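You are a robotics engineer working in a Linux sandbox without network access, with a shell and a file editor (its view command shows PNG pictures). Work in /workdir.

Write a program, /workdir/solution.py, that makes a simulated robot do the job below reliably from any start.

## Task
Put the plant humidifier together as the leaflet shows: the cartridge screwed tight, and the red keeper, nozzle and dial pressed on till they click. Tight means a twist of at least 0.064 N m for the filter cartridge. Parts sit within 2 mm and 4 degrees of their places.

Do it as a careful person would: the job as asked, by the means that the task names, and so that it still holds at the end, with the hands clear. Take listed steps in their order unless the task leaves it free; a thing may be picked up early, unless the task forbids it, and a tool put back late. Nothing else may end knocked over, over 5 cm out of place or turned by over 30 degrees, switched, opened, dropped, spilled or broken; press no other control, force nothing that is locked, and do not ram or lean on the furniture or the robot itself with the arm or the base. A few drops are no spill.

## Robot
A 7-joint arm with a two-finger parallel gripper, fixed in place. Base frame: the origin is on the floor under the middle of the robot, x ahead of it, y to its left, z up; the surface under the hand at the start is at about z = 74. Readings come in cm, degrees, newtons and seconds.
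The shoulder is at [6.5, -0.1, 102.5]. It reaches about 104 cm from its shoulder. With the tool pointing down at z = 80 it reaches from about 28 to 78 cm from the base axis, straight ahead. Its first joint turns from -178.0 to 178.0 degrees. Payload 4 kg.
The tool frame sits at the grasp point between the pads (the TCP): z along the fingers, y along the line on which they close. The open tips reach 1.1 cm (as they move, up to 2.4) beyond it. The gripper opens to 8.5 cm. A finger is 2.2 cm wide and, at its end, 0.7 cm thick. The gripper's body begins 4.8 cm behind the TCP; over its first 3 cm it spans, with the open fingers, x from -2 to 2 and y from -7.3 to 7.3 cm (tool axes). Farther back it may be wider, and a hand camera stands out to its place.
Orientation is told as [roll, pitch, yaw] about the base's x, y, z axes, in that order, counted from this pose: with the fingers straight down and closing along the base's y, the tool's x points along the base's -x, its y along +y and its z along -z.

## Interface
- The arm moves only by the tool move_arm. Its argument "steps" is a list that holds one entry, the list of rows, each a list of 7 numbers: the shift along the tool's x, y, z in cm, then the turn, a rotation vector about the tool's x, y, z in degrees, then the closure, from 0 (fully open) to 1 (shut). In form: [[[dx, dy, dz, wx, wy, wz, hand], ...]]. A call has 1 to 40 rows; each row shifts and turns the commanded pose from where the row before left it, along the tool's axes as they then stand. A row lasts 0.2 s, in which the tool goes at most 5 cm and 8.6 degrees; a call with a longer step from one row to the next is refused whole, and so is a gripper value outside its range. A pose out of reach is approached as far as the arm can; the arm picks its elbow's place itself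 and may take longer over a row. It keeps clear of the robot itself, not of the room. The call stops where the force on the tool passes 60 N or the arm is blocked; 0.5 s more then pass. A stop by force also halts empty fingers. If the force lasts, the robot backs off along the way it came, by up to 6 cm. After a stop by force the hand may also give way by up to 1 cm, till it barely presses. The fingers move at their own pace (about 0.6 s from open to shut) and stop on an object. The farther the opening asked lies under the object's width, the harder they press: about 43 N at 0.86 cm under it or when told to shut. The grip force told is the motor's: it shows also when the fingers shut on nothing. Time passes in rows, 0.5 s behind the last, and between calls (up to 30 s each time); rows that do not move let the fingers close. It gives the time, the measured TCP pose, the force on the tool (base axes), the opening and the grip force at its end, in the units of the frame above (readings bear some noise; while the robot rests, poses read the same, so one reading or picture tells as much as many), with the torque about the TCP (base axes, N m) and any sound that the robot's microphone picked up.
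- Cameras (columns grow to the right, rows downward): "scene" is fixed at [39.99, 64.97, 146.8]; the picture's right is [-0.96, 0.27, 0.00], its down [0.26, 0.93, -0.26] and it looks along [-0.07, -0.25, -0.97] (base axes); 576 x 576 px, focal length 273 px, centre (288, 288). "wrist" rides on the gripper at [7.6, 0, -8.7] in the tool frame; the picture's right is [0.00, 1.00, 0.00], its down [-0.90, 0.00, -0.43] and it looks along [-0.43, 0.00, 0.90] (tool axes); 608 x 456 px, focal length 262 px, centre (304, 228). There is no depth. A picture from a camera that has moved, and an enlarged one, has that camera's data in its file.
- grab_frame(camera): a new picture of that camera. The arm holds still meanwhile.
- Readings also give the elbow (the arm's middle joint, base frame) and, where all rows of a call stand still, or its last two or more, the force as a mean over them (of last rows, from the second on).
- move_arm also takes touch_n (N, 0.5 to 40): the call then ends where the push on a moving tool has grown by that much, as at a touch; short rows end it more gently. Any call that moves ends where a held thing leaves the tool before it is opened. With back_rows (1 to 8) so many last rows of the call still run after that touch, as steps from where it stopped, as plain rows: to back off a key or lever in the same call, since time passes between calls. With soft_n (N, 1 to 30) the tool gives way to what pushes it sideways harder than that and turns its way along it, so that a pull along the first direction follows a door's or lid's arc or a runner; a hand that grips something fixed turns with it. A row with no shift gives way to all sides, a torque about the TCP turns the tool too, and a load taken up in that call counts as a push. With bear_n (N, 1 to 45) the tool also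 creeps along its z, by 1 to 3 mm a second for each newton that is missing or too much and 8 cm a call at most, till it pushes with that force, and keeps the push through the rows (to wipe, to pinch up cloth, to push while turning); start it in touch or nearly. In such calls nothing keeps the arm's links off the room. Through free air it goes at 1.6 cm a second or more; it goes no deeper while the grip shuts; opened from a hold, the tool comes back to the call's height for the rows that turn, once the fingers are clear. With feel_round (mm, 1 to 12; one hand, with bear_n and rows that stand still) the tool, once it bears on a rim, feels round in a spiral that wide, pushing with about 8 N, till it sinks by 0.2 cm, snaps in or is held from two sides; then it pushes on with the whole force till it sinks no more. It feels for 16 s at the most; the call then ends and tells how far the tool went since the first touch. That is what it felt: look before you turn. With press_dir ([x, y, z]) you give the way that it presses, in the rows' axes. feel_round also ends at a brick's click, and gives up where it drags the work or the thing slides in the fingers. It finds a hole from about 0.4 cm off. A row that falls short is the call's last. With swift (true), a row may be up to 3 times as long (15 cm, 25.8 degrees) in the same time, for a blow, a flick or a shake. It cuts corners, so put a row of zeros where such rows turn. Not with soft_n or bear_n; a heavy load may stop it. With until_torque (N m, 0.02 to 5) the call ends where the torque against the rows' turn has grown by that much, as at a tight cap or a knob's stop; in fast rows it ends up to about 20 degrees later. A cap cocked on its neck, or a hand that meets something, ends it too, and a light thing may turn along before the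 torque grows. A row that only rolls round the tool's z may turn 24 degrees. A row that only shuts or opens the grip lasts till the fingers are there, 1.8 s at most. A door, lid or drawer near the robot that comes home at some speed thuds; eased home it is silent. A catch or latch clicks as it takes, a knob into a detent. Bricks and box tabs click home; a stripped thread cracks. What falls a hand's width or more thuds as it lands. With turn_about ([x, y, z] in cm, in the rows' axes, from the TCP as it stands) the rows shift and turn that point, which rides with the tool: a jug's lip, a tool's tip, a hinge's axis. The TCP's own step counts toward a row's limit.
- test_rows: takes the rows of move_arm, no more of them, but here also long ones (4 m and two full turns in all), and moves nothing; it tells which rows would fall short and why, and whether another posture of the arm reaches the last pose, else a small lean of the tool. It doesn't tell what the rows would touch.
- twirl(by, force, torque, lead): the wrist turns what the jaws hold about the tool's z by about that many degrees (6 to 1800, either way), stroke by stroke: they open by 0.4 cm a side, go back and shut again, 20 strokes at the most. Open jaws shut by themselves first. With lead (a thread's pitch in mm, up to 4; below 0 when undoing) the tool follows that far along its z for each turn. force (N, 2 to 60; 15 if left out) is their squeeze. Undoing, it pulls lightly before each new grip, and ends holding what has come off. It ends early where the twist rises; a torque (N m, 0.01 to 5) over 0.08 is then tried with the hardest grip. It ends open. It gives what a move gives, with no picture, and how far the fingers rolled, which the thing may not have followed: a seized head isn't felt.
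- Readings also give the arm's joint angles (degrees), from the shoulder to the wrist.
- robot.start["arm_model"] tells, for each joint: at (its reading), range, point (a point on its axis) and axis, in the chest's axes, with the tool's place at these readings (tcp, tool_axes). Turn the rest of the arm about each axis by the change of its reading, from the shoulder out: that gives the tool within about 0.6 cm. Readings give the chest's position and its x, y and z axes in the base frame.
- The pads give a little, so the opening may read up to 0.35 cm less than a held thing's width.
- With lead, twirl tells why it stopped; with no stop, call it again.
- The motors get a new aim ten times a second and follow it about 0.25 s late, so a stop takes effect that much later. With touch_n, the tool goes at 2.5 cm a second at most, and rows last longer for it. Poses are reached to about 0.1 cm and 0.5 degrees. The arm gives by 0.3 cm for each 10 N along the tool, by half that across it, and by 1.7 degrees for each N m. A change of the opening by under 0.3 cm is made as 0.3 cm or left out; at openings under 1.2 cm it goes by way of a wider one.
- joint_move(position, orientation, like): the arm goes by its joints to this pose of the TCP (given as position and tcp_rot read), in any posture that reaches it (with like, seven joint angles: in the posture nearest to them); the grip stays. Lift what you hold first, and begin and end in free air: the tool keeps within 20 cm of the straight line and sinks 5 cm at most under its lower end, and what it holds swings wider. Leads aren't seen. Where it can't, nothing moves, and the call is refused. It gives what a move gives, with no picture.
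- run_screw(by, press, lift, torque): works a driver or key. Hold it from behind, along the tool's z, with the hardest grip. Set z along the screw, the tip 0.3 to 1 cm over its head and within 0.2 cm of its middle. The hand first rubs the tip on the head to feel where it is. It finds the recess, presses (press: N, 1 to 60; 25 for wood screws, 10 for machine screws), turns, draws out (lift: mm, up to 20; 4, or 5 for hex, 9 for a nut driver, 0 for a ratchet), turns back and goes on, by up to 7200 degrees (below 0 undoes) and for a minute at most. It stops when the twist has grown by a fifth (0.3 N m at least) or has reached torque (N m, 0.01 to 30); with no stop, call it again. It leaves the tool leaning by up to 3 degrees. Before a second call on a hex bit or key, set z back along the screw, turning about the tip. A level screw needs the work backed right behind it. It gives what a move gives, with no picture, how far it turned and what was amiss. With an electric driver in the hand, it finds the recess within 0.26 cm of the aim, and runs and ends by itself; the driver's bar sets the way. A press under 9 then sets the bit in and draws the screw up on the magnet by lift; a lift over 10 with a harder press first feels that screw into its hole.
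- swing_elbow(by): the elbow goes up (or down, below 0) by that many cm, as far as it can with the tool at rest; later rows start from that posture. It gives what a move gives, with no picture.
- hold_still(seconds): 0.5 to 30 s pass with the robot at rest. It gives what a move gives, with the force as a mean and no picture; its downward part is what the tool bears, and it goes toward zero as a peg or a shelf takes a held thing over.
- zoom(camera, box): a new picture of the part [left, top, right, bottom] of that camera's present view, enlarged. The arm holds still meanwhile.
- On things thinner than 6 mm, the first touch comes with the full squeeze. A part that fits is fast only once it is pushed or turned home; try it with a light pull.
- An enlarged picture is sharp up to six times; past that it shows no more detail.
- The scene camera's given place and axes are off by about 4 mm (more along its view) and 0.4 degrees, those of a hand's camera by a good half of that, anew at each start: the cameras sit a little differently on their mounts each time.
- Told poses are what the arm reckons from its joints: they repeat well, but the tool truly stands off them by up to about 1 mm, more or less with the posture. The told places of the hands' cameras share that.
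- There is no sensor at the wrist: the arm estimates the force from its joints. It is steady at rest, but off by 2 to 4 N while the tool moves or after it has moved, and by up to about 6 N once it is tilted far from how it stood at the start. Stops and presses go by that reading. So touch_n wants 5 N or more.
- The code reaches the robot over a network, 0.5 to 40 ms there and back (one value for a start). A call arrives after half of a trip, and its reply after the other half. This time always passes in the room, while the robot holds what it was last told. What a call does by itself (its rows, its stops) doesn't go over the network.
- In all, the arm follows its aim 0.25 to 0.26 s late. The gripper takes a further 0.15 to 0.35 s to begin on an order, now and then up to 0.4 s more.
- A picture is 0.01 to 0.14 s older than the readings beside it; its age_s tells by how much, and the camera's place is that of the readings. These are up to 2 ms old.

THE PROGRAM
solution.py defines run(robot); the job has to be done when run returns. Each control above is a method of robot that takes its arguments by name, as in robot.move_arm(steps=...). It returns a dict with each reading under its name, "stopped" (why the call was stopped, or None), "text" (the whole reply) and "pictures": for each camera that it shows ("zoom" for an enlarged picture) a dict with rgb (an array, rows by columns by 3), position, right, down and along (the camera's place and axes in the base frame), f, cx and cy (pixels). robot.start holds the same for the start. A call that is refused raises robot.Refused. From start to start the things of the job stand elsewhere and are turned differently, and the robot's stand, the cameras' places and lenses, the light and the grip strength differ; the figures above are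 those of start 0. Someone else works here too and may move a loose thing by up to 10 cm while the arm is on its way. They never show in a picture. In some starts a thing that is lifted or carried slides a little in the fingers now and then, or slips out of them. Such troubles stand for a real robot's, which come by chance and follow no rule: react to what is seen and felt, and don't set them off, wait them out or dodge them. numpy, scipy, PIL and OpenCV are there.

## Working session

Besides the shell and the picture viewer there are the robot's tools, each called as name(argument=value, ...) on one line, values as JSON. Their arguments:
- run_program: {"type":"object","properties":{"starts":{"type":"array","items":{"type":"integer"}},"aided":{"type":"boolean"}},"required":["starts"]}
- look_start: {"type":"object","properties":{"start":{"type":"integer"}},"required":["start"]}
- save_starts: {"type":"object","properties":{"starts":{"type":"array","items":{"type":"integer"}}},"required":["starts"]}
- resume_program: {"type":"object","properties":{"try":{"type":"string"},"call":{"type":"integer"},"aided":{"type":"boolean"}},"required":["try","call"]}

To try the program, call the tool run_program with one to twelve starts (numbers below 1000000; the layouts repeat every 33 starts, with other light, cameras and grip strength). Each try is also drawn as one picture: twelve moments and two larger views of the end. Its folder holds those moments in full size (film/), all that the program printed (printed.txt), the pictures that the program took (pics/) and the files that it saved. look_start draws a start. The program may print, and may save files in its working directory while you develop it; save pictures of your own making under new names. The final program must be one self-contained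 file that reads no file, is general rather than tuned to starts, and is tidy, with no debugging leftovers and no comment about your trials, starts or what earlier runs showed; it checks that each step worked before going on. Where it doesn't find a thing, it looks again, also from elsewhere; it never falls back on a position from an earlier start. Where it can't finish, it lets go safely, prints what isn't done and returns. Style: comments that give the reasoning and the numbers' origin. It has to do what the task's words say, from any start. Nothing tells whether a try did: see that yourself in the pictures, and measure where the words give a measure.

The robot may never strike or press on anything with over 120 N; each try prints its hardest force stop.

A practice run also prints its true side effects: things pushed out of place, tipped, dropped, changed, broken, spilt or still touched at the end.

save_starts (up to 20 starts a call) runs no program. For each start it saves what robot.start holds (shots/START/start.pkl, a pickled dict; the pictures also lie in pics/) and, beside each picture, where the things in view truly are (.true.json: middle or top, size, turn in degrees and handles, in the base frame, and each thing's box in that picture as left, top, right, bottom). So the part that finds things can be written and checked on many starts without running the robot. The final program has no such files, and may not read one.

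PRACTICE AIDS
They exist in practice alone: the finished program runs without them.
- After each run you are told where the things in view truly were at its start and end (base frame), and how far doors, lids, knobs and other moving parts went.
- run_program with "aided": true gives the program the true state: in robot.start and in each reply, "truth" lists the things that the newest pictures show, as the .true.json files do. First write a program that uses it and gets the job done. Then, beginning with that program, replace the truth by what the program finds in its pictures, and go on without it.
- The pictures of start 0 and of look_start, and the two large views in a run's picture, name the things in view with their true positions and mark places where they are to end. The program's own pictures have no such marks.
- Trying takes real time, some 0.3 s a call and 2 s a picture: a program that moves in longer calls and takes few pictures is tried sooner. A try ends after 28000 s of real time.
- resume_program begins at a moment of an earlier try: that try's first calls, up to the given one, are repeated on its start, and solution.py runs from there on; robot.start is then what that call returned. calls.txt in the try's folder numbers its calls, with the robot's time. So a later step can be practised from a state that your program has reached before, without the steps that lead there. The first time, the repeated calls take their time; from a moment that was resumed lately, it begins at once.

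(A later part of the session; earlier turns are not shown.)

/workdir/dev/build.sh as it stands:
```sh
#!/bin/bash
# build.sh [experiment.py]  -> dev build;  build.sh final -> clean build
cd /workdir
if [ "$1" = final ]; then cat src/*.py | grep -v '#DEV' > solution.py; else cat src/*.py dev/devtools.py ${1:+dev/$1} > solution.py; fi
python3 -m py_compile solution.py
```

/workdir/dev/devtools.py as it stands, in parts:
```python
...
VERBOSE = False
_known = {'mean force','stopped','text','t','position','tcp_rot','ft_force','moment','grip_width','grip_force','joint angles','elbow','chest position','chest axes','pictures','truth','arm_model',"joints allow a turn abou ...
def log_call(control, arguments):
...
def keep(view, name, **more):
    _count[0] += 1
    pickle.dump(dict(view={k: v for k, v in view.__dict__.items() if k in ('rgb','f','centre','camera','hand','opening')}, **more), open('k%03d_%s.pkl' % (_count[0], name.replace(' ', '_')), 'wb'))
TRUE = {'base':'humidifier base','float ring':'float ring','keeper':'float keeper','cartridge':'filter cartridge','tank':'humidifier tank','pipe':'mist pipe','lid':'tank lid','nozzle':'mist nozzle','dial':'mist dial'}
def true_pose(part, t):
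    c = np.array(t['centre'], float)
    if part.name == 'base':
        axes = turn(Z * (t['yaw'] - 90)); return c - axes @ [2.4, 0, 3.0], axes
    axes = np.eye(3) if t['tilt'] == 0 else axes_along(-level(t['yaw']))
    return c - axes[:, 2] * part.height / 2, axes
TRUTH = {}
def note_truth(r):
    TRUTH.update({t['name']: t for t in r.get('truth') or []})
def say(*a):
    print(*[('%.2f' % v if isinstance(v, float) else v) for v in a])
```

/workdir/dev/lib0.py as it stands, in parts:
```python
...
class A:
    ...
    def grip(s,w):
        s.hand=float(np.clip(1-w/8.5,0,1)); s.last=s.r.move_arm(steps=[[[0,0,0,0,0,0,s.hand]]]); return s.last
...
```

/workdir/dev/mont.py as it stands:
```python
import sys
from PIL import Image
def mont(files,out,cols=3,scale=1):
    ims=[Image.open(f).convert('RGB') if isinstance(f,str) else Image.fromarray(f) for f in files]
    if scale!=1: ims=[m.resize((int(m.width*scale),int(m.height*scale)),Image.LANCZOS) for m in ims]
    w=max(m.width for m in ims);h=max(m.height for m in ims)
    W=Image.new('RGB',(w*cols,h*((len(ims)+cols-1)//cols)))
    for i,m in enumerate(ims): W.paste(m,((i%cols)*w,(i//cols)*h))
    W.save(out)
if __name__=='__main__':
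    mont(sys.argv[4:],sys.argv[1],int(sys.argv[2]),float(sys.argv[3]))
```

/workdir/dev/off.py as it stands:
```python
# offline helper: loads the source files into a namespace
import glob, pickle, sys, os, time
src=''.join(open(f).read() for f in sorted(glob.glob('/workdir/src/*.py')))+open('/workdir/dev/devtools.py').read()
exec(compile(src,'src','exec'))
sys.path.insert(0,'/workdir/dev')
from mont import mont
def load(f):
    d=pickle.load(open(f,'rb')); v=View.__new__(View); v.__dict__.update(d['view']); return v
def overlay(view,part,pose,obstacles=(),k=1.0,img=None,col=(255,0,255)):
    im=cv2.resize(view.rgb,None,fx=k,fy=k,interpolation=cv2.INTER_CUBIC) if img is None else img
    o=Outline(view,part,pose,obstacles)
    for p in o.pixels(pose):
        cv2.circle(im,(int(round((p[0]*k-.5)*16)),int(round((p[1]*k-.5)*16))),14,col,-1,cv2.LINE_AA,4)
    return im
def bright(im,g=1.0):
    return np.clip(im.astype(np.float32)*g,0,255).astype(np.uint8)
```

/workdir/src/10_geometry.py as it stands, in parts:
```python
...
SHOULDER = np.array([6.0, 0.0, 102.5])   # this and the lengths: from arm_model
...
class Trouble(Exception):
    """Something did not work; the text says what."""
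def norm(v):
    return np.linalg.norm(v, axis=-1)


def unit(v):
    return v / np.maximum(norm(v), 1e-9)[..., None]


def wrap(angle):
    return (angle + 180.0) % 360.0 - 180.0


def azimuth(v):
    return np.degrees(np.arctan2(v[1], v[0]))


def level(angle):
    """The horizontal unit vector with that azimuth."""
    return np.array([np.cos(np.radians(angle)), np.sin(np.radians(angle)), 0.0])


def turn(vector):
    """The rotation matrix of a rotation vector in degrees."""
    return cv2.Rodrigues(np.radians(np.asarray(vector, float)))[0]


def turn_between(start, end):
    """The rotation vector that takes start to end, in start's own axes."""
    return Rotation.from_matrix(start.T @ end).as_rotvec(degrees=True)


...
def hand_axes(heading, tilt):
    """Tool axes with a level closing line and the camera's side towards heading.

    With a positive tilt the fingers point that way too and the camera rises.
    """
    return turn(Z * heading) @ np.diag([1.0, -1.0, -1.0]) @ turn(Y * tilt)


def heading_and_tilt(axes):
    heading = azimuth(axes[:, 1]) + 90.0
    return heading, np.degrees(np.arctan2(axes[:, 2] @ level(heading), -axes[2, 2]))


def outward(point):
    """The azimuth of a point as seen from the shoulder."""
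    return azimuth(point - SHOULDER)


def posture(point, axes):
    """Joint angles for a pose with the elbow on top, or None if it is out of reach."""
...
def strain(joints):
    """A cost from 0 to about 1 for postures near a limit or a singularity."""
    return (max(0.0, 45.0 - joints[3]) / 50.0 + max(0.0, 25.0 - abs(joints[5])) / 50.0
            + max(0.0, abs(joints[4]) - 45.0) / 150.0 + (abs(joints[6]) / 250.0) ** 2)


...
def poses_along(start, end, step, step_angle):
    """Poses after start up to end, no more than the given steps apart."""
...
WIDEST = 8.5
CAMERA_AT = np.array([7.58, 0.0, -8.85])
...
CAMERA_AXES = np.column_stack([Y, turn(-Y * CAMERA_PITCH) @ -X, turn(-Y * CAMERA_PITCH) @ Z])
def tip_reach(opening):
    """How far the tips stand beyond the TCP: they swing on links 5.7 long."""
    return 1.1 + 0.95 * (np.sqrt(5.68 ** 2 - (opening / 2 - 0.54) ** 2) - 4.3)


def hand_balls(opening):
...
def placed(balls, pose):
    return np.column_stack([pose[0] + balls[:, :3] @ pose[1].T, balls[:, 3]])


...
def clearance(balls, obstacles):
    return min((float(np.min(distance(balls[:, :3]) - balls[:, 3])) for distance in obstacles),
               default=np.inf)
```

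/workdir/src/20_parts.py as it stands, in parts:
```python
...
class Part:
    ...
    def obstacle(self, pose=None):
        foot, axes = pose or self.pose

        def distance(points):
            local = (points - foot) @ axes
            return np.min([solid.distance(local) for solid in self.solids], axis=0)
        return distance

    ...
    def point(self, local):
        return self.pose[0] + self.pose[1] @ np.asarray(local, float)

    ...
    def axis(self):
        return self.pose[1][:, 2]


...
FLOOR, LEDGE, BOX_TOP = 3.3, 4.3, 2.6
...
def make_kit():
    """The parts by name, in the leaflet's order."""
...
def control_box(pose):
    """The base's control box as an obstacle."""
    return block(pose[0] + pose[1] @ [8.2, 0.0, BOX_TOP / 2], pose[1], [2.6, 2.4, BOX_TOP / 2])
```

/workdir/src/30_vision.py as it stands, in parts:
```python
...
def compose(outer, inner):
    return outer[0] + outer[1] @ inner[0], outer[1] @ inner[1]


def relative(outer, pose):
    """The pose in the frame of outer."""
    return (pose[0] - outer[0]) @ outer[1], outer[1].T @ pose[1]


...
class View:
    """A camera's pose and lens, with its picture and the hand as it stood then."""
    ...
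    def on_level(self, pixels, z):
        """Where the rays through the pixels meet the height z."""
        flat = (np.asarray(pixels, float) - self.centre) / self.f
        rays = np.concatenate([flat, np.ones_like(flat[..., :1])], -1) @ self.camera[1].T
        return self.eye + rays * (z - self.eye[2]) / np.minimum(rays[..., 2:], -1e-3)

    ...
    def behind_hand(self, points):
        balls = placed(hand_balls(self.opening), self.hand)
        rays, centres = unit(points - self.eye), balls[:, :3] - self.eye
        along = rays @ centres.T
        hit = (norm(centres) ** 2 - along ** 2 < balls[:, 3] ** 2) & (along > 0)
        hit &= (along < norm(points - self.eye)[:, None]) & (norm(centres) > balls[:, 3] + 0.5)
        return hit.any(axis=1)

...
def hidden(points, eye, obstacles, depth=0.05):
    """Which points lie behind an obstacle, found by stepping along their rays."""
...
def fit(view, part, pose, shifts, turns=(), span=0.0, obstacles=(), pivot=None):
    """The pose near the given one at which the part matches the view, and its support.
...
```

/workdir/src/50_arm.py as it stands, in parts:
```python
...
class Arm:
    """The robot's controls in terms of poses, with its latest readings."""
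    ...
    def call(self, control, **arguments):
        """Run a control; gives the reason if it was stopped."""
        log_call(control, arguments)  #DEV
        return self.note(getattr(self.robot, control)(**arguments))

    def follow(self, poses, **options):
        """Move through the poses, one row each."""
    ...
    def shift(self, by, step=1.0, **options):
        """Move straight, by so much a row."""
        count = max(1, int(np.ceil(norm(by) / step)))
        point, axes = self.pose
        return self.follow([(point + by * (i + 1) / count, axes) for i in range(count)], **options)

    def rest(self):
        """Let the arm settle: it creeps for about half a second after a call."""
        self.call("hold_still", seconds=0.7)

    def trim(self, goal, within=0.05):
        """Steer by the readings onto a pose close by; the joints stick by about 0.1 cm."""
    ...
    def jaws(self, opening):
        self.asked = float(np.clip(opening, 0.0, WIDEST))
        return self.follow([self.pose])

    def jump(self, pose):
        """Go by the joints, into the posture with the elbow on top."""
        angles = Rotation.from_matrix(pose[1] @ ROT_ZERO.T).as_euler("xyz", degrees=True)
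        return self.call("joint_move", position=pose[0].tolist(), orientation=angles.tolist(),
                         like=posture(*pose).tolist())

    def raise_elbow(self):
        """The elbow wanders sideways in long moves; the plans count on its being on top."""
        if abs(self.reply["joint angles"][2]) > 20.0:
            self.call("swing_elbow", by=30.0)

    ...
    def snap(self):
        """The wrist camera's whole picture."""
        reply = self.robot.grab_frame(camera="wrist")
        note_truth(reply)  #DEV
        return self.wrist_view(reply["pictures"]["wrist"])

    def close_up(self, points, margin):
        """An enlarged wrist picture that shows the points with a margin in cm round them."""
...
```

```bash
cd /workdir && cat > src/60_bench.py <<'EOF'


# --------------------------------------------------------------------------
# Grips. A grip is the part's pose in the tool frame. The pads always close across
# the part's axis, so the hand may turn freely about it between taking and placing.
# --------------------------------------------------------------------------

PAD = 1.1       # half a pad's width
ROOM = 0.8      # between each pad and a part, as the hand comes down over it
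HEADINGS = np.arange(-150.0, 151.0, 15.0)    # counted from outward


def standing_grip(part, tilt):
    """The grip on an upright part; a tilted pad takes it near its lower corner."""
    axes = hand_axes(0.0, tilt)
    edge = np.array([-0.65 * np.clip(tilt / 25.0, -1, 1), 0.0, tip_reach(part.waist)])
    height = part.tips_at + (PAD - abs(edge[0])) * abs(np.sin(np.radians(tilt)))
    return relative((height * Z - axes @ edge, axes), (np.zeros(3), np.eye(3)))


def lying_grasp(part, side, tilt):
    """The hand's pose at a lying part, with the camera at its top (side 1) or foot (-1)."""
    along = level(azimuth(part.axis))
    axes = hand_axes(azimuth(side * along), tilt)
    # The pads' lower corner goes 0.3 over the surface, and so far from the part's foot
    # that the other corner will be clear of the table once the part stands.
    reach = np.clip(0.35 + 2 * PAD * np.cos(np.radians(tilt)), 0.5 * part.height, 0.7 * part.height)
    corner = part.point(reach * Z) - (part.radius - 0.3) * Z
    return corner - axes @ [-PAD * np.sign(tilt), 0.0, tip_reach(2 * part.radius)], axes


def upright_tilt(grip):
    """The hand's tilt at which the part in it is upright."""
    return np.degrees(np.arctan2(grip[1][0, 2], -grip[1][2, 2]))


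def holding(grip, foot, heading, tilt=None):
    """The hand's pose that brings the held part's foot to a place, upright unless tilt is given."""
    axes = hand_axes(heading, upright_tilt(grip) if tilt is None else tilt)
    return foot - axes @ grip[0], axes


def raised(pose, height):
    return pose[0] + height * Z, pose[1]


# --------------------------------------------------------------------------
# What stands on the bench, and ways through it
# --------------------------------------------------------------------------

def within_reach(pose):
    """The pose, drawn towards the shoulder as far as the arm needs; None if that fails."""
    inward = -level(outward(pose[0]))
    for pull in np.arange(0.0, 30.0, 0.5):
        if posture(pose[0] + pull * inward, pose[1]) is not None:
            return pose[0] + pull * inward, pose[1]
    return None


class Bench:
    def __init__(self):
        self.top = 74.0    # the task's figure; measured later with the camera's mount
        self.kit = make_kit()
        self.boards = []
        self.clutter = []

    def table(self, points):
        return points[..., 2] - self.top

    def things(self, *skipped):
        """The parts and the leaflets, as obstacles."""
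        found = [p for p in self.kit.values() if p.pose is not None and p not in skipped]
        boxes = [control_box(p.pose) for p in found if p.name == "base"]
        return [p.obstacle() for p in found] + boxes + self.boards

    def rate(self, pose, opening, own=None, rise=4.0):
        """The cost of bringing the hand straight down to a pose; infinite if it cannot be done."""
        postures = [posture(*raised(pose, height)) for height in (-0.5, rise)]
        if any(joints is None for joints in postures):
            return np.inf
        balls = hand_balls(opening)
        swept = np.vstack([placed(balls, raised(pose, h)) for h in np.linspace(0, rise, 4)])
        if clearance(swept, [self.table] + ([own.obstacle()] if own else [])) < 0.1:
            return np.inf
        room = clearance(swept, self.things(own) + self.clutter)
        return np.inf if room < 0.25 else max(map(strain, postures)) + 0.6 * np.exp(-room / 0.8)

    def cheapest(self, poses, opening, own=None, rise=4.0):
        return min(((self.rate(pose, opening, own, rise), pose) for pose in poses),
                   key=lambda option: option[0], default=(np.inf, None))

    def best_hold(self, grip, foot, opening, own=None, rise=4.0, tilt=None):
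        """The cost and pose of the best heading for holding a part at a place."""
        poses = [holding(grip, foot, heading, tilt) for heading in outward(foot) + HEADINGS]
        return self.cheapest(poses, opening, own, rise)

    def route(self, start, goal, balls, step, margin=1.5):
        """Poses from start to goal: up, across and down, as low as keeps the margin."""
        obstacles = [self.table, *self.things(), *self.clutter]

        def room(poses):
            return clearance(np.vstack([placed(balls, pose) for pose in poses]), obstacles)

        # Close to its ends a way cannot be freer than they are.
        ends = [min(margin, room([pose])) - 0.15 for pose in (start, goal)]
        hop = norm((goal[0] - start[0])[:2]) < 1.0 and norm(turn_between(start[1], goal[1])) < 10
        needs = [ends[0], min(ends) if hop else margin - 0.15, ends[1]]
        for height in np.arange(max(start[0][2], goal[0][2]), self.top + 44.0, 1.5):
            tops = [within_reach((p[0] * [1, 1, 0] + height * Z, p[1])) for p in (start, goal)]
            if None in tops:
                continue
            corners, way = [start, *tops, goal], []
            for a, b, need in zip(corners, corners[1:], needs):
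                leg = [within_reach(pose) for pose in poses_along(a, b, 1.0, 4.0)]
                if None in leg or room(leg) < need:
                    break
                leg = [within_reach(pose) or pose for pose in poses_along(a, b, step, 7.0)]
                way += [*leg, b]    # the arm lags, and would cut the corner without a pause
            else:
                return way[:-1]
        raise Trouble("no free way for the hand")

    def viewpoint(self, target, distance, side=Z, slant=0.0, facing=0.0):
        """A free pose whose camera faces the target, from above or slanted from a side."""
        eye = target + distance * turn(np.cross(Z, side) * slant) @ Z
        options = []
        for heading in HEADINGS:
            for tilt in np.arange(-10.0, 46.0, 5.0):
                axes = hand_axes(outward(target) + heading, tilt)
                pose = eye - axes @ CAMERA_AT, axes
                # Where the target would show: the fingers fill the picture's lower part.
                seen = unit((target - eye) @ axes @ CAMERA_AXES)
                joints = posture(*pose)
                if joints is not None and seen[2] > 0.82 and seen[1] < 0.2:
                    cost = strain(joints) + 3 * (1 - seen[2]) + abs(heading - facing) / 200.0
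                    options.append((cost, pose))
        obstacles = [self.table, *self.things(), *self.clutter]
        for _, pose in sorted(options, key=lambda option: option[0]):
            if clearance(placed(hand_balls(WIDEST), pose), obstacles) > 2.0:
                return pose
        return None
EOF
cat > dev/t_plan.py <<'EOF'
exec(open('/workdir/dev/off.py').read())
import json
def truth_of(s):
    T={}
    for f in glob.glob(f'/workdir/shots/{s}/**/*.true.json',recursive=True):
        d=json.load(open(f)); d=d if isinstance(d,list) else d.get('things',d)
        for t in d: T[t['name']]=t
    return T
if __name__=='__main__':
  for s in map(int,sys.argv[1:]):
    T=truth_of(s); b=Bench()
    for n,p in b.kit.items(): p.pose=true_pose(p,T[TRUE[n]])
    base=b.kit['base']; out=[f'{s:2d} base r={norm((base.pose[0]-SHOULDER)[:2]):.0f} box={wrap(azimuth(base.pose[1][:,0])-outward(base.pose[0])):.0f}']
    t0=time.time()
    for n,p in list(b.kit.items())[1:]:
        if n=='cartridge':
            opts=[]
            for side in (1,-1):
                for tilt in np.arange(25,66,5)*-side:
                    pose=lying_grasp(p,side,tilt); c=b.rate(pose,p.waist+2*ROOM,p)
                    if c<9: opts.append((round(c,2),side,tilt))
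            out.append('cart %s'%(('%.2f %d %d'%min(opts)) if opts else None))
            pose=p.pose; p.pose=None
            c,h=b.best_hold(standing_grip(p,0),p.seat,p.waist+.8); out.append('/%.2f'%c)
        else:
            best=[]
            for tilt in np.arange(-40,51,5):
                g=standing_grip(p,tilt)
                c1,h1=b.best_hold(g,p.pose[0],p.waist+2*ROOM,p)
                pose=p.pose; p.pose=None
                c2,h2=b.best_hold(g,p.seat+Z*(.8 if n=='float ring' else 0),p.waist+.7,None,p.depth+1.5); p.pose=pose
                best.append((c1+c2+abs(tilt)/100,tilt,c1,c2,h2))
            c=min(best,key=lambda x:x[0]); c2=min(best,key=lambda x:x[3])
            out.append('%s %s'%(n[:4],'%d(%.1f)'%(c[1],c[0]) if c[0]<9 else 'REGRIP %d'%c2[1] if c2[3]<9 else 'NOSEAT'))
        p.pose=(p.seat,np.eye(3))
    print(' | '.join(out),'%.0fs'%(time.time()-t0),flush=True)
EOF
(python3 dev/t_plan.py 0 1 2 3 4 5 6 7 8 9 > /tmp/p1 &  python3 dev/t_plan.py 10 11 12 13 14 15 16 17 18 19 > /tmp/p2; wait); cat /tmp/p1 /tmp/p2
```

```text
 0 base r=61 box=163 | floa 0(0.4) | keep 5(0.3) | cart 0.02 1 -45 | /0.26 | tank 5(0.1) | pipe 5(0.1) | lid -30(0.6) | nozz 0(0.2) | dial 20(0.8) 5s
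 1 base r=59 box=6 | floa 5(0.5) | keep 5(0.3) | cart None | /0.31 | tank 0(0.0) | pipe 25(0.3) | lid 15(0.5) | nozz -15(0.6) | dial NOSEAT 5s
 2 base r=65 box=172 | floa 0(0.5) | keep 0(0.2) | cart None | /0.30 | tank 10(0.1) | pipe 10(0.1) | lid -30(0.6) | nozz 5(0.3) | dial -20(0.7) 5s
 3 base r=44 box=78 | floa 0(0.3) | keep -5(0.3) | cart 0.03 1 -45 | /0.18 | tank 0(0.0) | pipe 0(0.0) | lid -25(0.5) | nozz 5(0.3) | dial -15(0.5) 6s
 4 base r=69 box=178 | floa 10(0.6) | keep 5(0.3) | cart None | /0.54 | tank 10(0.1) | pipe 30(0.4) | lid 20(0.5) | nozz 15(0.5) | dial REGRIP 45 4s
 5 base r=64 box=-169 | floa 0(0.5) | keep 0(0.2) | cart 0.04 1 -25 | /0.26 | tank 5(0.1) | pipe 20(0.2) | lid 15(0.5) | nozz 5(0.3) | dial 15(0.6) 5s
 6 base r=61 box=-176 | floa 0(0.5) | keep 0(0.2) | cart 0.00 -1 45 | /0.29 | tank 0(0.0) | pipe 10(0.1) | lid 15(0.5) | nozz 0(0.2) | dial -20(0.7) 5s
 7 base r=57 box=178 | floa 0(0.5) | keep 5(0.3) | cart None | /0.30 | tank 0(0.0) | pipe 15(0.2) | lid 15(0.5) | nozz 25(0.5) | dial -20(0.7) 5s
 8 base r=62 box=-149 | floa 0(0.4) | keep 0(0.2) | cart 0.05 1 -30 | /0.24 | tank 10(0.1) | pipe 10(0.1) | lid 15(0.5) | nozz 0(0.2) | dial -20(0.6) 5s
 9 base r=57 box=2 | floa 0(0.5) | keep 0(0.2) | cart 0.08 1 -25 | /0.30 | tank 5(0.1) | pipe 20(0.2) | lid 15(0.5) | nozz 0(0.2) | dial NOSEAT 5s
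10 base r=64 box=-173 | floa -5(0.5) | keep 0(0.2) | cart None | /0.28 | tank 5(0.1) | pipe 15(0.2) | lid 15(0.5) | nozz 10(0.3) | dial 40(0.7) 4s
11 base r=70 box=-168 | floa -25(0.6) | keep 5(0.3) | cart 0.06 1 -35 | /inf | tank 10(0.1) | pipe 20(0.2) | lid 15(0.5) | nozz 25(0.6) | dial 15(0.7) 4s
12 base r=54 box=-179 | floa -10(0.5) | keep 0(0.2) | cart 0.30 -1 45 | /0.30 | tank 0(0.0) | pipe 0(0.0) | lid -25(0.5) | nozz 0(0.2) | dial -15(0.7) 6s
13 base r=64 box=176 | floa 0(0.5) | keep 0(0.2) | cart 0.02 1 -25 | /0.30 | tank 0(0.0) | pipe 30(0.3) | lid 20(0.5) | nozz 5(0.3) | dial 15(0.7) 5s
14 base r=54 box=169 | floa -5(0.5) | keep 0(0.2) | cart 0.01 1 -35 | /0.29 | tank 0(0.0) | pipe 5(0.1) | lid -25(0.5) | nozz 0(0.2) | dial 15(0.7) 5s
15 base r=61 box=82 | floa -5(0.4) | keep -5(0.3) | cart None | /0.19 | tank 0(0.0) | pipe 5(0.1) | lid -30(0.6) | nozz 0(0.3) | dial -15(0.5) 5s
16 base r=54 box=-4 | floa 5(0.5) | keep 0(0.2) | cart 0.03 1 -25 | /0.29 | tank 10(0.1) | pipe 10(0.1) | lid -15(0.5) | nozz 0(0.2) | dial -15(0.9) 5s
17 base r=65 box=-172 | floa -5(0.5) | keep 0(0.2) | cart 0.25 1 -25 | /0.27 | tank 0(0.0) | pipe 20(0.2) | lid 15(0.5) | nozz 5(0.3) | dial 15(0.6) 5s
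18 base r=55 box=-178 | floa 0(0.5) | keep 0(0.3) | cart 0.13 -1 30 | /0.30 | tank 0(0.0) | pipe 15(0.2) | lid -15(0.5) | nozz 0(0.2) | dial 15(0.7) 5s
19 base r=70 box=-165 | floa 10(0.5) | keep 5(0.3) | cart 0.01 1 -25 | /0.69 | tank 15(0.2) | pipe 30(0.3) | lid 20(0.5) | nozz 15(0.5) | dial 15(0.7) 4s
```

```bash
cd /workdir && cat > dev/e5.py <<'EOF'
VERBOSE = False
class Job:
    def __init__(self, robot):
        self.arm, self.bench = Arm(robot), Bench()
        self.kit = self.bench.kit
        self.held = self.grip = None

    def balls(self):
        balls = hand_balls(self.arm.width)
        return np.vstack([balls, placed(self.held.balls(), self.grip)]) if self.held else balls

    def go(self, goal):
        way = self.bench.route(self.arm.pose, goal, self.balls(), 2.0 if self.held else 3.5)
        stopped = self.arm.follow(way)
        if stopped: raise Trouble(stopped)
        self.arm.raise_elbow()
        self.arm.rest()
        if norm(self.arm.pose[0]-goal[0])>.4: say('  go miss', self.arm.pose[0]-goal[0], self.arm.reply['joint angles'])

    def occluders(self, part):
        more = [self.held.obstacle(compose(self.arm.pose, self.grip))] if self.held and self.held is not part else []
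        return self.bench.things(part) + more

    def calibrate(self):
        base, rows, seen = self.kit['base'], [], []
        centre = base.point(LEDGE * Z)
        left = level(outward(centre) + 90)
        for distance, side, slant, facing in ((32, Z, 0, 0), (17, Z, 0, 0), (20, left, 20, 90), (20, -left, 20, -90)):
            pose = self.bench.viewpoint(centre, distance, side, slant, facing) or self.bench.viewpoint(centre, distance + 8, side, slant, facing)
            if pose is None: continue
            self.go(pose)
            view = self.arm.close_up(placed(base.balls(), base.pose)[:, :3], 1.7)
            ray = unit(centre - view.eye)
            found, support = max((fit(view, base, (base.pose[0] + d * ray, base.pose[1]), np.eye(3), [3 * Z], 0.8, self.occluders(base)) for d in (-.6, -.3, 0, .3, .6)), key=lambda r: r[1])
            at = found[0] + LEDGE * Z
            axes = view.camera[1]
            rows.append(np.hstack([np.diag([5, 5, 0.15]), -axes * [.2, .2, .5], -np.cross(np.radians(.25) * axes.T, at - view.eye).T]))
            seen.append(at - centre)
            say('  cal', at - centre, support, azimuth(found[1][:,0]), heading_and_tilt(pose[1])[0]-outward(centre))
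        A, b = np.vstack(rows) / .06, np.concatenate(seen) / .06
        x = np.linalg.solve(A.T @ A + np.eye(9), A.T @ b)
        say('  mount', x[3:6] * [.2, .2, .5], x[6:] * .25, 'base', x[:3] * [5, 5, .15], 'resid', (A @ x - b) * .06)
        self.arm.mount = compose(self.arm.mount, (x[3:6] * [.2, .2, .5], turn(x[6:] * .25)))
        self.bench.top += .15 * x[2]
        base.pose = base.pose[0] + x[:3] * [5, 5, .15], found[1]
        for p in self.kit.values():
            if p is not base: p.pose = raised(p.pose, .15 * x[2])

    def measure(self, part, around=None, margin=1.7, span=1.0):
        points = placed(part.balls(), part.pose)[:, :3] if around is None else around
        view = self.arm.close_up(points, margin)
        turns = [3 * Z] if part.name == 'base' or abs(part.axis[2]) < .5 else []
        pose, support = fit(view, part, part.pose, [X, Y], turns, span, self.occluders(part))
        say('  measure', part.name, pose[0] - part.pose[0], turn_between(part.pose[1], pose[1]), support, 'vs truth', (pose[0] - true_pose(part, TRUTH[TRUE[part.name]])[0]))
        keep(view, 'm_' + part.name, part=part.name, pose=pose)
        part.pose = pose

    def measure_grip(self, first=False):
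        part, hand = self.held, self.arm.pose
        pose = compose(hand, self.grip)
        view = self.arm.close_up(placed(part.balls(), pose)[:, :3], 1.2)
        x, y, z = hand[1].T
        if first:
            found, support = fit(view, part, pose, [.3 * X, .3 * Y], [], .4, self.occluders(part))
        else:
            found, support = fit(view, part, pose, [.2 * x, .2 * z, .05 * y], [3 * y], 0.5, self.occluders(part), hand[0])
        grip = relative(hand, found)
        say('  grip', part.name, grip[0], 'change', grip[0] - self.grip[0], turn_between(self.grip[1], grip[1]), support, 'w', self.arm.width)
        keep(view, 'g_' + part.name, part=part.name, pose=found)
        self.grip = grip

    def take(self, part, grasp_for):
        arm = self.arm
        arm.jaws(part.waist + 2 * ROOM)
        self.go(raised(grasp_for(), 4.0))
        self.measure(part)
        goal = grasp_for()
        arm.follow(poses_along(arm.pose, raised(goal, 2.0), 1.0, 4)); 
        arm.follow(poses_along(arm.pose, goal, 0.5, 4)); arm.rest()
        arm.trim(goal, .08)
        arm.jaws(part.waist - 1.0); arm.rest()
        say('  took', part.name, arm.width, arm.reply['grip_force'], 'miss', arm.pose[0] - goal[0], arm.force)
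        self.held, self.grip = part, relative(arm.pose, part.pose)
        part.pose = None
        self.measure_grip(True)
        arm.shift(2 * Z, .7)

    def take_standing(self, part, tilts=np.arange(-40, 51, 5)):
        options = []
        for tilt in tilts:
            grip = standing_grip(part, tilt)
            c1, pose = self.bench.best_hold(grip, part.pose[0], part.waist + 2 * ROOM, part)
            c2, _ = self.bench.best_hold(grip, part.seat + (.8 if part.name == 'float ring' else 0) * Z, part.waist + .7, None, part.depth + 1.5)
            options.append((c1 + c2 + abs(tilt) / 100, tilt, heading_and_tilt(pose[1])[0]))
        cost, tilt, heading = min(options)
        say('take', part.name, cost, tilt, wrap(heading - outward(part.pose[0])))
        if cost > 9: raise Trouble('no grip')
        grip = standing_grip(part, tilt)
        self.take(part, lambda: holding(grip, part.pose[0], heading))

    def bring(self):
        part, arm = self.held, self.arm
        lift = (.8 if part.name == 'float ring' else 0)
        cost, goal = self.bench.best_hold(self.grip, part.seat + lift * Z, part.waist + .7, None, part.depth + 1.5)
        heading = heading_and_tilt(goal[1])[0]
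        say('bring', part.name, cost, wrap(heading - outward(goal[0])))
        mouth = part.seat + part.depth * Z
        hover = holding(self.grip, mouth + 1.2 * Z, heading)
        obstacles = [self.bench.table, *self.bench.things()]
        ring = np.array([mouth + 1.0 * level(a) for a in range(0, 360, 45)]) + .1 * Z
        options = sorted((d + 1.3 * up + abs(a) / 200, d, a, up) for d in range(0, 13, 2) for a in range(-180, 180, 45) for up in (0, 2, 4, 7))
        for _, d, a, up in options:
            pose = hover[0] - d * level(heading + a) + up * Z, hover[1]
            if posture(*pose) is None or clearance(placed(self.balls(), pose), obstacles) < .7: continue
            view = View(arm.lens, compose(pose, arm.mount), pose, arm.width)
            if view.behind_hand(ring).any() or hidden(ring, view.eye, [part.obstacle(compose(pose, self.grip))], -.1).any(): continue
            break
        say('  peek', d, a, up)
        self.go(pose)
        self.measure_grip()
        host = self.kit['pipe'] if part.name == 'lid' else part.host
        self.measure(host, mouth, 6.5 if part.name == 'tank' else 3.2, .6)
        return heading

    def lower(self, heading):
        global VERBOSE
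        part, arm = self.held, self.arm
        mouth = part.seat + part.depth * Z
        self.go(holding(self.grip, mouth + 1.2 * Z, heading))
        arm.trim(holding(self.grip, mouth + .8 * Z, heading), .1)
        arm.trim(holding(self.grip, mouth + .4 * Z, heading))
        foot = lambda: compose(arm.pose, self.grip)[0] - part.seat
        self.bias = arm.force
        say('  above', foot(), arm.force)
        lift = (.8 if part.name == 'float ring' else -3 if part.name in ('pipe','lid') else -.3)
        stopped = arm.shift(-Z * (foot()[2] - lift), .2, touch_n=7); arm.rest()
        say('  down', foot(), arm.force - self.bias, stopped)

    def press(self):
        part, arm = self.held, self.arm
        foot = lambda: compose(arm.pose, self.grip)[0] - part.seat
        for want in (10, 18, 26, 34, 42, 48):
            z = arm.pose[1][:, 2]
            miss = want * Z - (arm.force - self.bias)
            arm.heard = ''
            arm.shift(-.015 * (miss + z * (z @ miss)), .12); arm.rest()
            say('  press', want, foot(), arm.force - self.bias, arm.reply['moment'], arm.width, 'click' in arm.heard)
            if 'click' in arm.heard:
                print(arm.heard[:700]); break

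    def release(self, pose=None):
        part, arm = self.held, self.arm
        z = arm.pose[1][:, 2]; load = arm.force - self.bias
        if load[2] > 4: arm.shift(.015 * (load + z * (z @ load)) * (1 - 2 / load[2]), .3)
        arm.jaws(part.waist + .7); arm.rest()
        part.pose = pose or (part.seat, np.eye(3)); self.held = None
        arm.shift(Z * (part.height - part.tips_at + 2), 1.0); arm.rest()
        view = arm.close_up(placed(part.balls(), part.pose)[:, :3], 3)
        keep(view, 'r_' + part.name, part=part.name, pose=part.pose)
        t = TRUTH[TRUE[part.name]]; b = true_pose(self.kit['base'], TRUTH[TRUE['base']])
        say('  released', part.name, t['foot_top_z'], 'tilt', t['tilt'], relative(b, true_pose(part, t))[0], 'base', b[0], TRUTH[TRUE['base']]['yaw'])
        if pose is None and part.name in ('pipe', 'lid', 'tank'):
            part.place = part.place * [1, 1, 0] + Z * (t['foot_top_z'][0] - 74 + self.bench.top - part.host.pose[0][2]); part.pose = part.seat, np.eye(3)

    def stand_up(self, part, spot):
        arm, bench = self.arm, self.bench
        options = []
        for side in (1, -1):
            for tilt in np.arange(25, 66, 5) * -side:
                pose = lying_grasp(part, side, tilt)
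                c1 = bench.rate(pose, part.waist + 2 * ROOM, part)
                c2, _ = bench.best_hold(relative(pose, part.pose), spot, part.waist + 1)
                options.append((c1 + c2, side, tilt))
        cost, side, tilt = min(options); say('stand', cost, side, tilt)
        self.take(part, lambda: lying_grasp(part, side, tilt))
        cost, goal = bench.best_hold(self.grip, spot, part.waist + 1)
        heading = heading_and_tilt(goal[1])[0]
        self.go(raised(goal, 2)); self.measure_grip()
        goal = holding(self.grip, spot, heading)
        arm.trim(raised(goal, .8), .2); self.bias = arm.force
        stopped = arm.shift(-Z * 1.0, .2, touch_n=6); arm.rest()
        say('  down', compose(arm.pose, self.grip)[0] - spot, arm.force - self.bias, stopped)
        self.release((spot, np.eye(3)))

    def screw(self):
        global VERBOSE
        part, arm = self.held, self.arm
        VERBOSE = True
        for i in range(8):
            arm.call('twirl', by=180, force=20, torque=.075, lead=2.0)
            print(arm.reply['text'][:500] if i == 0 else arm.reply['text'][-200:])
            keep(arm.close_up(part.seat + 2 * Z, 3), 'screw'); print(TRUTH[TRUE['cartridge']], TRUTH[TRUE['base']]['yaw'])
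            if 'twist' in arm.reply['text']: break
        VERBOSE = False

def start_job(robot):
    job = Job(robot); arm = job.arm
    note_truth(robot.start)
    sc = View(robot.start['pictures']['scene']); az = outward(sc.on_level(sc.centre, 74))
    axes = hand_axes(az, 30); arm.jump((SHOULDER*[1,1,0]+52*level(az)+Z*114-axes@CAMERA_AT, axes)); arm.rest(); arm.snap()
    for n, p in job.kit.items(): p.pose = true_pose(p, TRUTH[TRUE[n]])
    job.calibrate()
    return job

def free_spot(job):
    best = []
    for a in np.arange(-30, 31, 3):
        for r in range(42, 66, 2):
            p = SHOULDER * [1, 1, 0] + r * level(outward(job.kit['base'].pose[0]) + a) + job.bench.top * Z
            room = clearance(np.array([[*p + Z, 0]]), job.bench.things(job.kit['cartridge']))
            mid = np.mean([q.pose[0] for q in job.kit.values()], axis=0)
            best.append((-min(room, 7) + .1 * norm(p - mid), tuple(p)))
    return np.array(min(best)[1])

def run(robot):
    job = start_job(robot)
    for n, part in list(job.kit.items())[1:]:
        if n == 'cartridge':
            job.stand_up(part, free_spot(job))
            job.take_standing(part, [0])
        else:
            job.take_standing(part)
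        job.lower(job.bring())
        if part.fastening == 'pressed': job.press()
        if part.fastening == 'screwed': job.screw()
        job.release()
        if n == 'cartridge': break
EOF
dev/build.sh e5.py
```

```text
(no output)
```

run_program(starts=[0], aided=true)

```text
start 0: the program crashed; ended at 85 s after 55 calls; force stops 0; side effects: hu keeper is still touched; picture: runs/007_start0/film.png
truly, at the start (base frame, cm): humidifier base middle [35.5, 51.0, 77.0], turned -48.0 degrees; float ring middle [21.0, 43.7, 74.7], turned -84.0 degrees; humidifier tank middle [28.3, 64.7, 79.0], turned 41.0 degrees; mist pipe middle [64.3, 35.1, 81.5], turned 152.0 degrees; tank lid middle [45.0, 34.4, 75.4], turned 16.0 degrees; float keeper middle [21.9, 57.1, 74.7], turned 119.0 degrees; filter cartridge middle [40.3, 23.3, 75.3], turned 123.0 degrees; mist nozzle middle [53.3, 47.1, 75.3], turned -151.0 degrees; mist dial middle [69.9, 48.2, 74.9], turned -4.0 degrees; heat sink middle [6.4, 65.5, 75.5], turned 135.0 degrees; thumb knob middle [18.9, 69.5, 75.3], turned 135.0 degrees; heat sink middle [12.0, 71.1, 75.5], turned 135.0 degrees; light module middle [-1.8, 64.9, 74.9], turned 135.0 degrees; lamp shade middle [17.3, 76.7, 76.2], turned 135.0 degrees; thumb knob middle [24.2, 74.8, 75.3], turned 135.0 degrees
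truly, at the end (base frame, cm): humidifier base middle [35.5, 51.0, 77.0], turned -48.0 degrees; float ring middle [35.1, 54.9, 78.1], turned -28.0 degrees; humidifier tank middle [28.3, 64.7, 79.0], turned 41.0 degrees; mist pipe middle [64.3, 35.1, 81.5], turned 152.0 degrees; tank lid middle [45.0, 34.4, 75.4], turned 16.0 degrees; filter cartridge middle [40.3, 23.3, 75.3], turned 123.0 degrees; mist nozzle middle [53.3, 47.1, 75.3], turned -151.0 degrees; mist dial middle [69.9, 48.2, 74.9], turned -4.0 degrees; thumb knob middle [18.9, 69.5, 75.3], turned 135.0 degrees; heat sink middle [12.0, 71.1, 75.5], turned 135.0 degrees; heat sink middle [6.4, 65.5, 75.5], turned 135.0 degrees; thumb knob middle [24.2, 74.8, 75.3], turned 135.0 degrees; lamp shade middle [17.3, 76.7, 76.2], turned 135.0 degrees; lamp shade middle [22.6, 82.0, 76.2], turned 135.0 degrees; light module middle [-1.8, 64.9, 74.9], turned 135.0 degrees; lamp base middle [-1.1, 85.2, 75.9], turned -45.0 degrees
 {'out of reach, approached as far as the arm can': 'row 1'}
  cal [-0.22 -0.02  0.28] 0.75 -137.70 90.00
   < 32.6 [37.33, 52.62, 87.65] [-0.1, 5.0, 149.1] F [0.0, -0.1, -0.8] M [0.07, 0.08, -0.02] w 8.51 0.0  {'out of reach, approached as far as the arm can': 'row 1'}
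  cal [0.12 0.17 0.29] 0.78 -138.23 -90.00
  mount [ 0.13 -0.02  0.24] [-0.11  0.07 -0.01] base [-0.03  0.08  0.06] resid [-0.02 -0.02  0.05 -0.01  0.01 -0.05  0.02  0.02 -0.    0.01 -0.01 -0.01]
take float ring 0.43 0 0.00
  measure float ring [0.02 0.03 0.  ] [0. 0. 0.] 0.68 vs truth [0.02 0.03 0.06]
  took float ring 2.16 37.50 miss [-0.01  0.03  0.03] [-0.3 -1.7  1. ]
  grip float ring [-0.04 -0.02  2.82] change [-0.01 -0.05  0.  ] [-0. -0.  0.] 0.60 w 2.16
bring float ring 0.43 59.98
  peek 2 0 0
  grip float ring [-0.05 -0.02  2.83] change [-0.01  0.    0.02] [ 0.32 -0.11 -0.  ] 0.62 w 2.16
  measure base [-0.03 -0.05  0.  ] [0.   0.   0.06] 0.62 vs truth [-0.07  0.03  0.06]
  above [ 0.01 -0.01  3.13] [ 0.2 -1.3  0.5]
  down [-0.04 -0.02  0.9 ] [0.  1.  0.1] None
  released float ring [77.4, 78.8] tilt 0 [ 0.09 -3.17  3.4 ] base [37.28 52.61 74.  ] -48.00
take keeper 0.33 5 -15.00
  measure keeper [-0.01  0.11  0.  ] [0. 0. 0.] 0.85 vs truth [-0.01  0.11  0.06]
  took keeper 1.36 39.60 miss [0.05 0.01 0.03] [-0.6  0.2  0. ]
Traceback (most recent call last):
  File "solution.py", line 1034, in run
    job.take_standing(part)
    ~~~~~~~~~~~~~~~~~^^^^^^
  File "solution.py", line 911, in take_standing
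    self.take(part, lambda: holding(grip, part.pose[0], heading))
    ~~~~~~~~~^^^^^^^^^^^^^^^^^^^^^^^^^^^^^^^^^^^^^^^^^^^^^^^^^^^^
  File "solution.py", line 897, in take
    self.measure_grip(True)
    ~~~~~~~~~~~~~~~~~^^^^^^
  File "solution.py", line 876, in measure_grip
    found, support = fit(view, part, pose, [.3 * X, .3 * Y], [], .4, self.occluders(part))
                     ~~~^^^^^^^^^^^^^^^^^^^^^^^^^^^^^^^^^^^^^^^^^^^^^^^^^^^^^^^^^^^^^^^^^^
  File "solution.py", line 533, in fit
    pose = Outline(view, part, pose, obstacles).search(pose, unit(np.array(shifts[:2])), span)
           ~~~~~~~^^^^^^^^^^^^^^^^^^^^^^^^^^^^^
  File "solution.py", line 446, in __init__
    raise Trouble(f"the {part.name} is out of sight")
<run_path>.Trouble: the keeper is out of sight
```

```bash
cd /workdir && head -c 2500 runs/007_start0/printed.txt; ls runs/007_start0 runs/007_start0/pics; python3 - <<'EOF'
exec(open('/workdir/dev/off.py').read())
fs=sorted(glob.glob('runs/007_start0/pics/*.png'))
mont(fs[-8:],'v/a.png',4,.75)
EOF
```

```text
  cal [-0.14  0.23  0.25] 0.68 -137.94 0.00
  cal [-0.13  0.18  0.35] 0.76 -138.04 0.00
   < 22.1 [37.22, 52.65, 87.62] [-0.1, 5.0, -30.8] F [-0.1, 0.3, -0.1] M [0.01, -0.02, 0.0] w 8.51 0.0  {'out of reach, approached as far as the arm can': 'row 1'}
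  cal [-0.22 -0.02  0.28] 0.75 -137.70 90.00
   < 32.6 [37.33, 52.62, 87.65] [-0.1, 5.0, 149.1] F [0.0, -0.1, -0.8] M [0.07, 0.08, -0.02] w 8.51 0.0  {'out of reach, approached as far as the arm can': 'row 1'}
  cal [0.12 0.17 0.29] 0.78 -138.23 -90.00
  mount [ 0.13 -0.02  0.24] [-0.11  0.07 -0.01] base [-0.03  0.08  0.06] resid [-0.02 -0.02  0.05 -0.01  0.01 -0.05  0.02  0.02 -0.    0.01 -0.01 -0.01]
take float ring 0.43 0 0.00
  measure float ring [0.02 0.03 0.  ] [0. 0. 0.] 0.68 vs truth [0.02 0.03 0.06]
  took float ring 2.16 37.50 miss [-0.01  0.03  0.03] [-0.3 -1.7  1. ]
  grip float ring [-0.04 -0.02  2.82] change [-0.01 -0.05  0.  ] [-0. -0.  0.] 0.60 w 2.16
bring float ring 0.43 59.98
  peek 2 0 0
  grip float ring [-0.05 -0.02  2.83] change [-0.01  0.    0.02] [ 0.32 -0.11 -0.  ] 0.62 w 2.16
  measure base [-0.03 -0.05  0.  ] [0.   0.   0.06] 0.62 vs truth [-0.07  0.03  0.06]
  above [ 0.01 -0.01  3.13] [ 0.2 -1.3  0.5]
  down [-0.04 -0.02  0.9 ] [0.  1.  0.1] None
  released float ring [77.4, 78.8] tilt 0 [ 0.09 -3.17  3.4 ] base [37.28 52.61 74.  ] -48.00
take keeper 0.33 5 -15.00
  measure keeper [-0.01  0.11  0.  ] [0. 0. 0.] 0.85 vs truth [-0.01  0.11  0.06]
  took keeper 1.36 39.60 miss [0.05 0.01 0.03] [-0.6  0.2  0. ]
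Traceback (most recent call last):
  File "solution.py", line 1034, in run
    job.take_standing(part)
    ~~~~~~~~~~~~~~~~~^^^^^^
  File "solution.py", line 911, in take_standing
    self.take(part, lambda: holding(grip, part.pose[0], heading))
    ~~~~~~~~~^^^^^^^^^^^^^^^^^^^^^^^^^^^^^^^^^^^^^^^^^^^^^^^^^^^^
  File "solution.py", line 897, in take
    self.measure_grip(True)
    ~~~~~~~~~~~~~~~~~^^^^^^
  File "solution.py", line 876, in measure_grip
    found, support = fit(view, part, pose, [.3 * X, .3 * Y], [], .4, self.occluders(part))
                     ~~~^^^^^^^^^^^^^^^^^^^^^^^^^^^^^^^^^^^^^^^^^^^^^^^^^^^^^^^^^^^^^^^^^^
  File "solution.py", line 533, in fit
    pose = Outline(view, part, pose, obstacles).search(pose, unit(np.array(shifts[:2])), span)
calls.txt
film
film.png
k001_m_float_ring.pkl
k002_g_float_ring.pkl
k003_g_float_ring.pkl
k004_m_base.pkl
k005_r_float_ring.pkl
k006_m_keeper.pkl
pics
printed.txt
solution.py

runs/007_start0/pics:
000_scene.json
000_scene.png
000_wrist.json
000_wrist.png
004_wrist.json
004_wrist.png
007_zoom.json
007_zoom.png
011_zoom.json
011_zoom.png
016_zoom.json
016_zoom.png
021_zoom.json
021_zoom.png
027_zoom.json
027_zoom.png
034_zoom.json
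034_zoom.png
039_zoom.json
039_zoom.png
040_zoom.json
040_zoom.png
056_zoom.json
056_zoom.png
061_zoom.json
061_zoom.png
068_zoom.json
068_zoom.png
```

View /workdir/v/a.png

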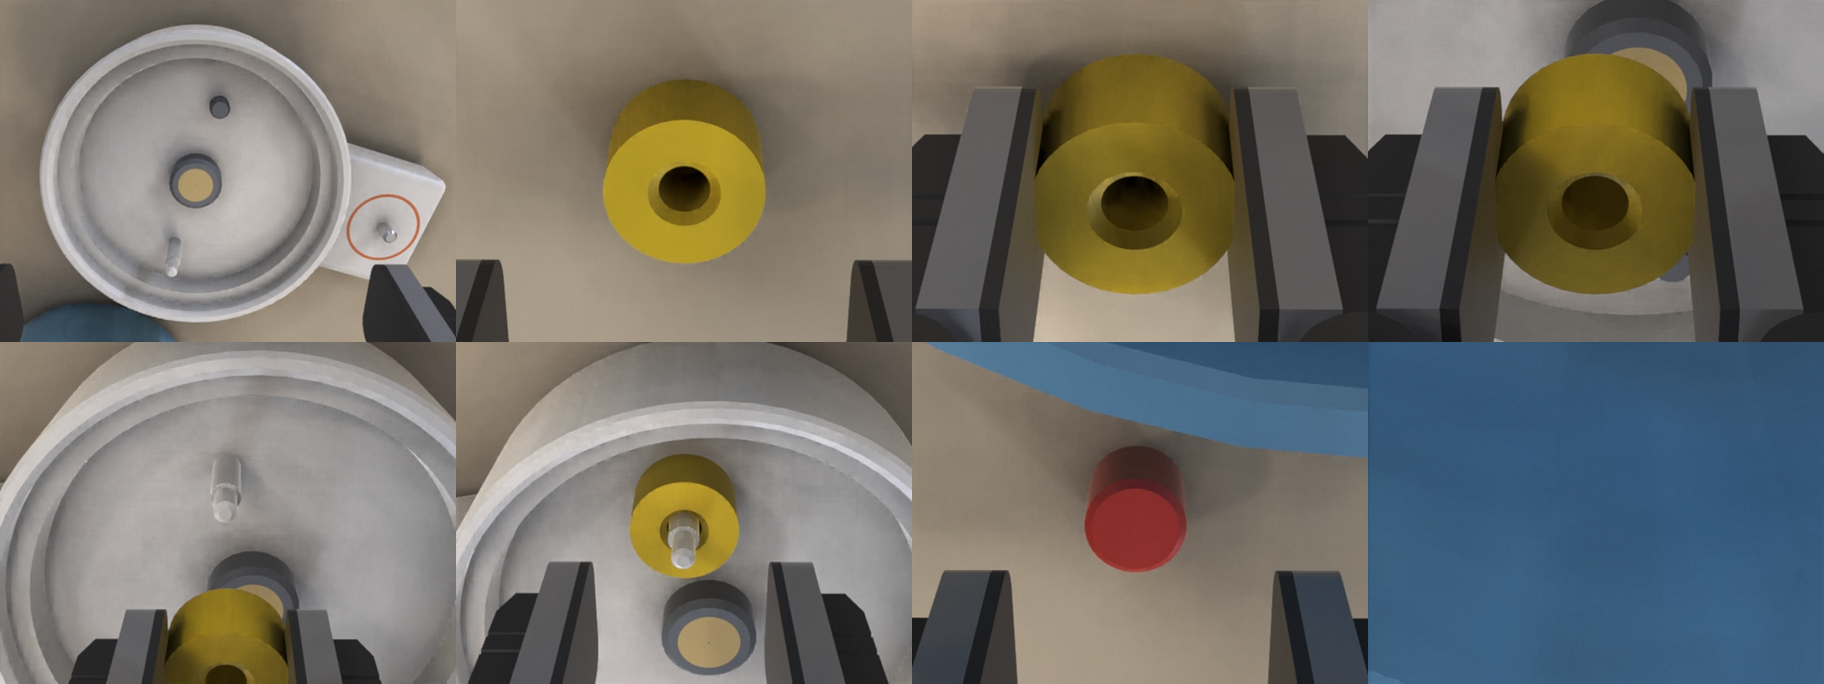

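```bash
cd /workdir && cut -c1-220 runs/007_start0/calls.txt | sed -n 1,24p
```

```text
1 5.9 s joint_move
2 7.1 s hold_still
3 7.1 s grab_frame
4 9.1 s move_arm
5 10.4 s hold_still
6 10.4 s zoom
7 14.2 s move_arm
8 15.5 s hold_still
9 15.5 s zoom
10 21.0 s move_arm
11 22.1 s swing_elbow
12 23.3 s hold_still
13 23.3 s zoom
14 31.5 s move_arm
15 32.6 s swing_elbow
16 33.8 s hold_still
17 33.9 s zoom
18 37.7 s move_arm
19 42.4 s move_arm
20 43.6 s hold_still
21 43.7 s zoom
22 45.1 s move_arm
23 46.5 s move_arm
24 47.7 s hold_still
```

```bash
cd /workdir && python3 - <<'EOF'
s=open('src/60_bench.py').read()
s=s.replace('''        room = clearance(swept, self.things(own) + self.clutter)
''','''        if own:    # the camera has to see the part, too
            eye = pose[0] + pose[1] @ CAMERA_AT + rise * Z
            sight = np.linspace([*eye, 0.0], [*(pose[0] + pose[1][:, 2]), 1.0], 16)[:-3]
            swept = np.vstack([swept, sight])
        room = clearance(swept, self.things(own) + self.clutter)
''')
open('src/60_bench.py','w').write(s)
s=open('dev/e5.py').read()
s=s.replace("        self.measure_grip(True)\n","")
s=s.replace("        self.arm.raise_elbow()\n","        j=self.arm.reply['joint angles']; self.arm.raise_elbow()\n        if abs(j[2])>20: say('  elbow',j,self.arm.reply['joint angles'],posture(*goal))\n")
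open('dev/e5.py','w').write(s)
s=open('dev/devtools.py').read()
s=s.replace("_known = {","_known = {'out of reach, approached as far as the arm can',")
open('dev/devtools.py','w').write(s)
EOF
dev/build.sh e5.py
```

```text
(no output)
```

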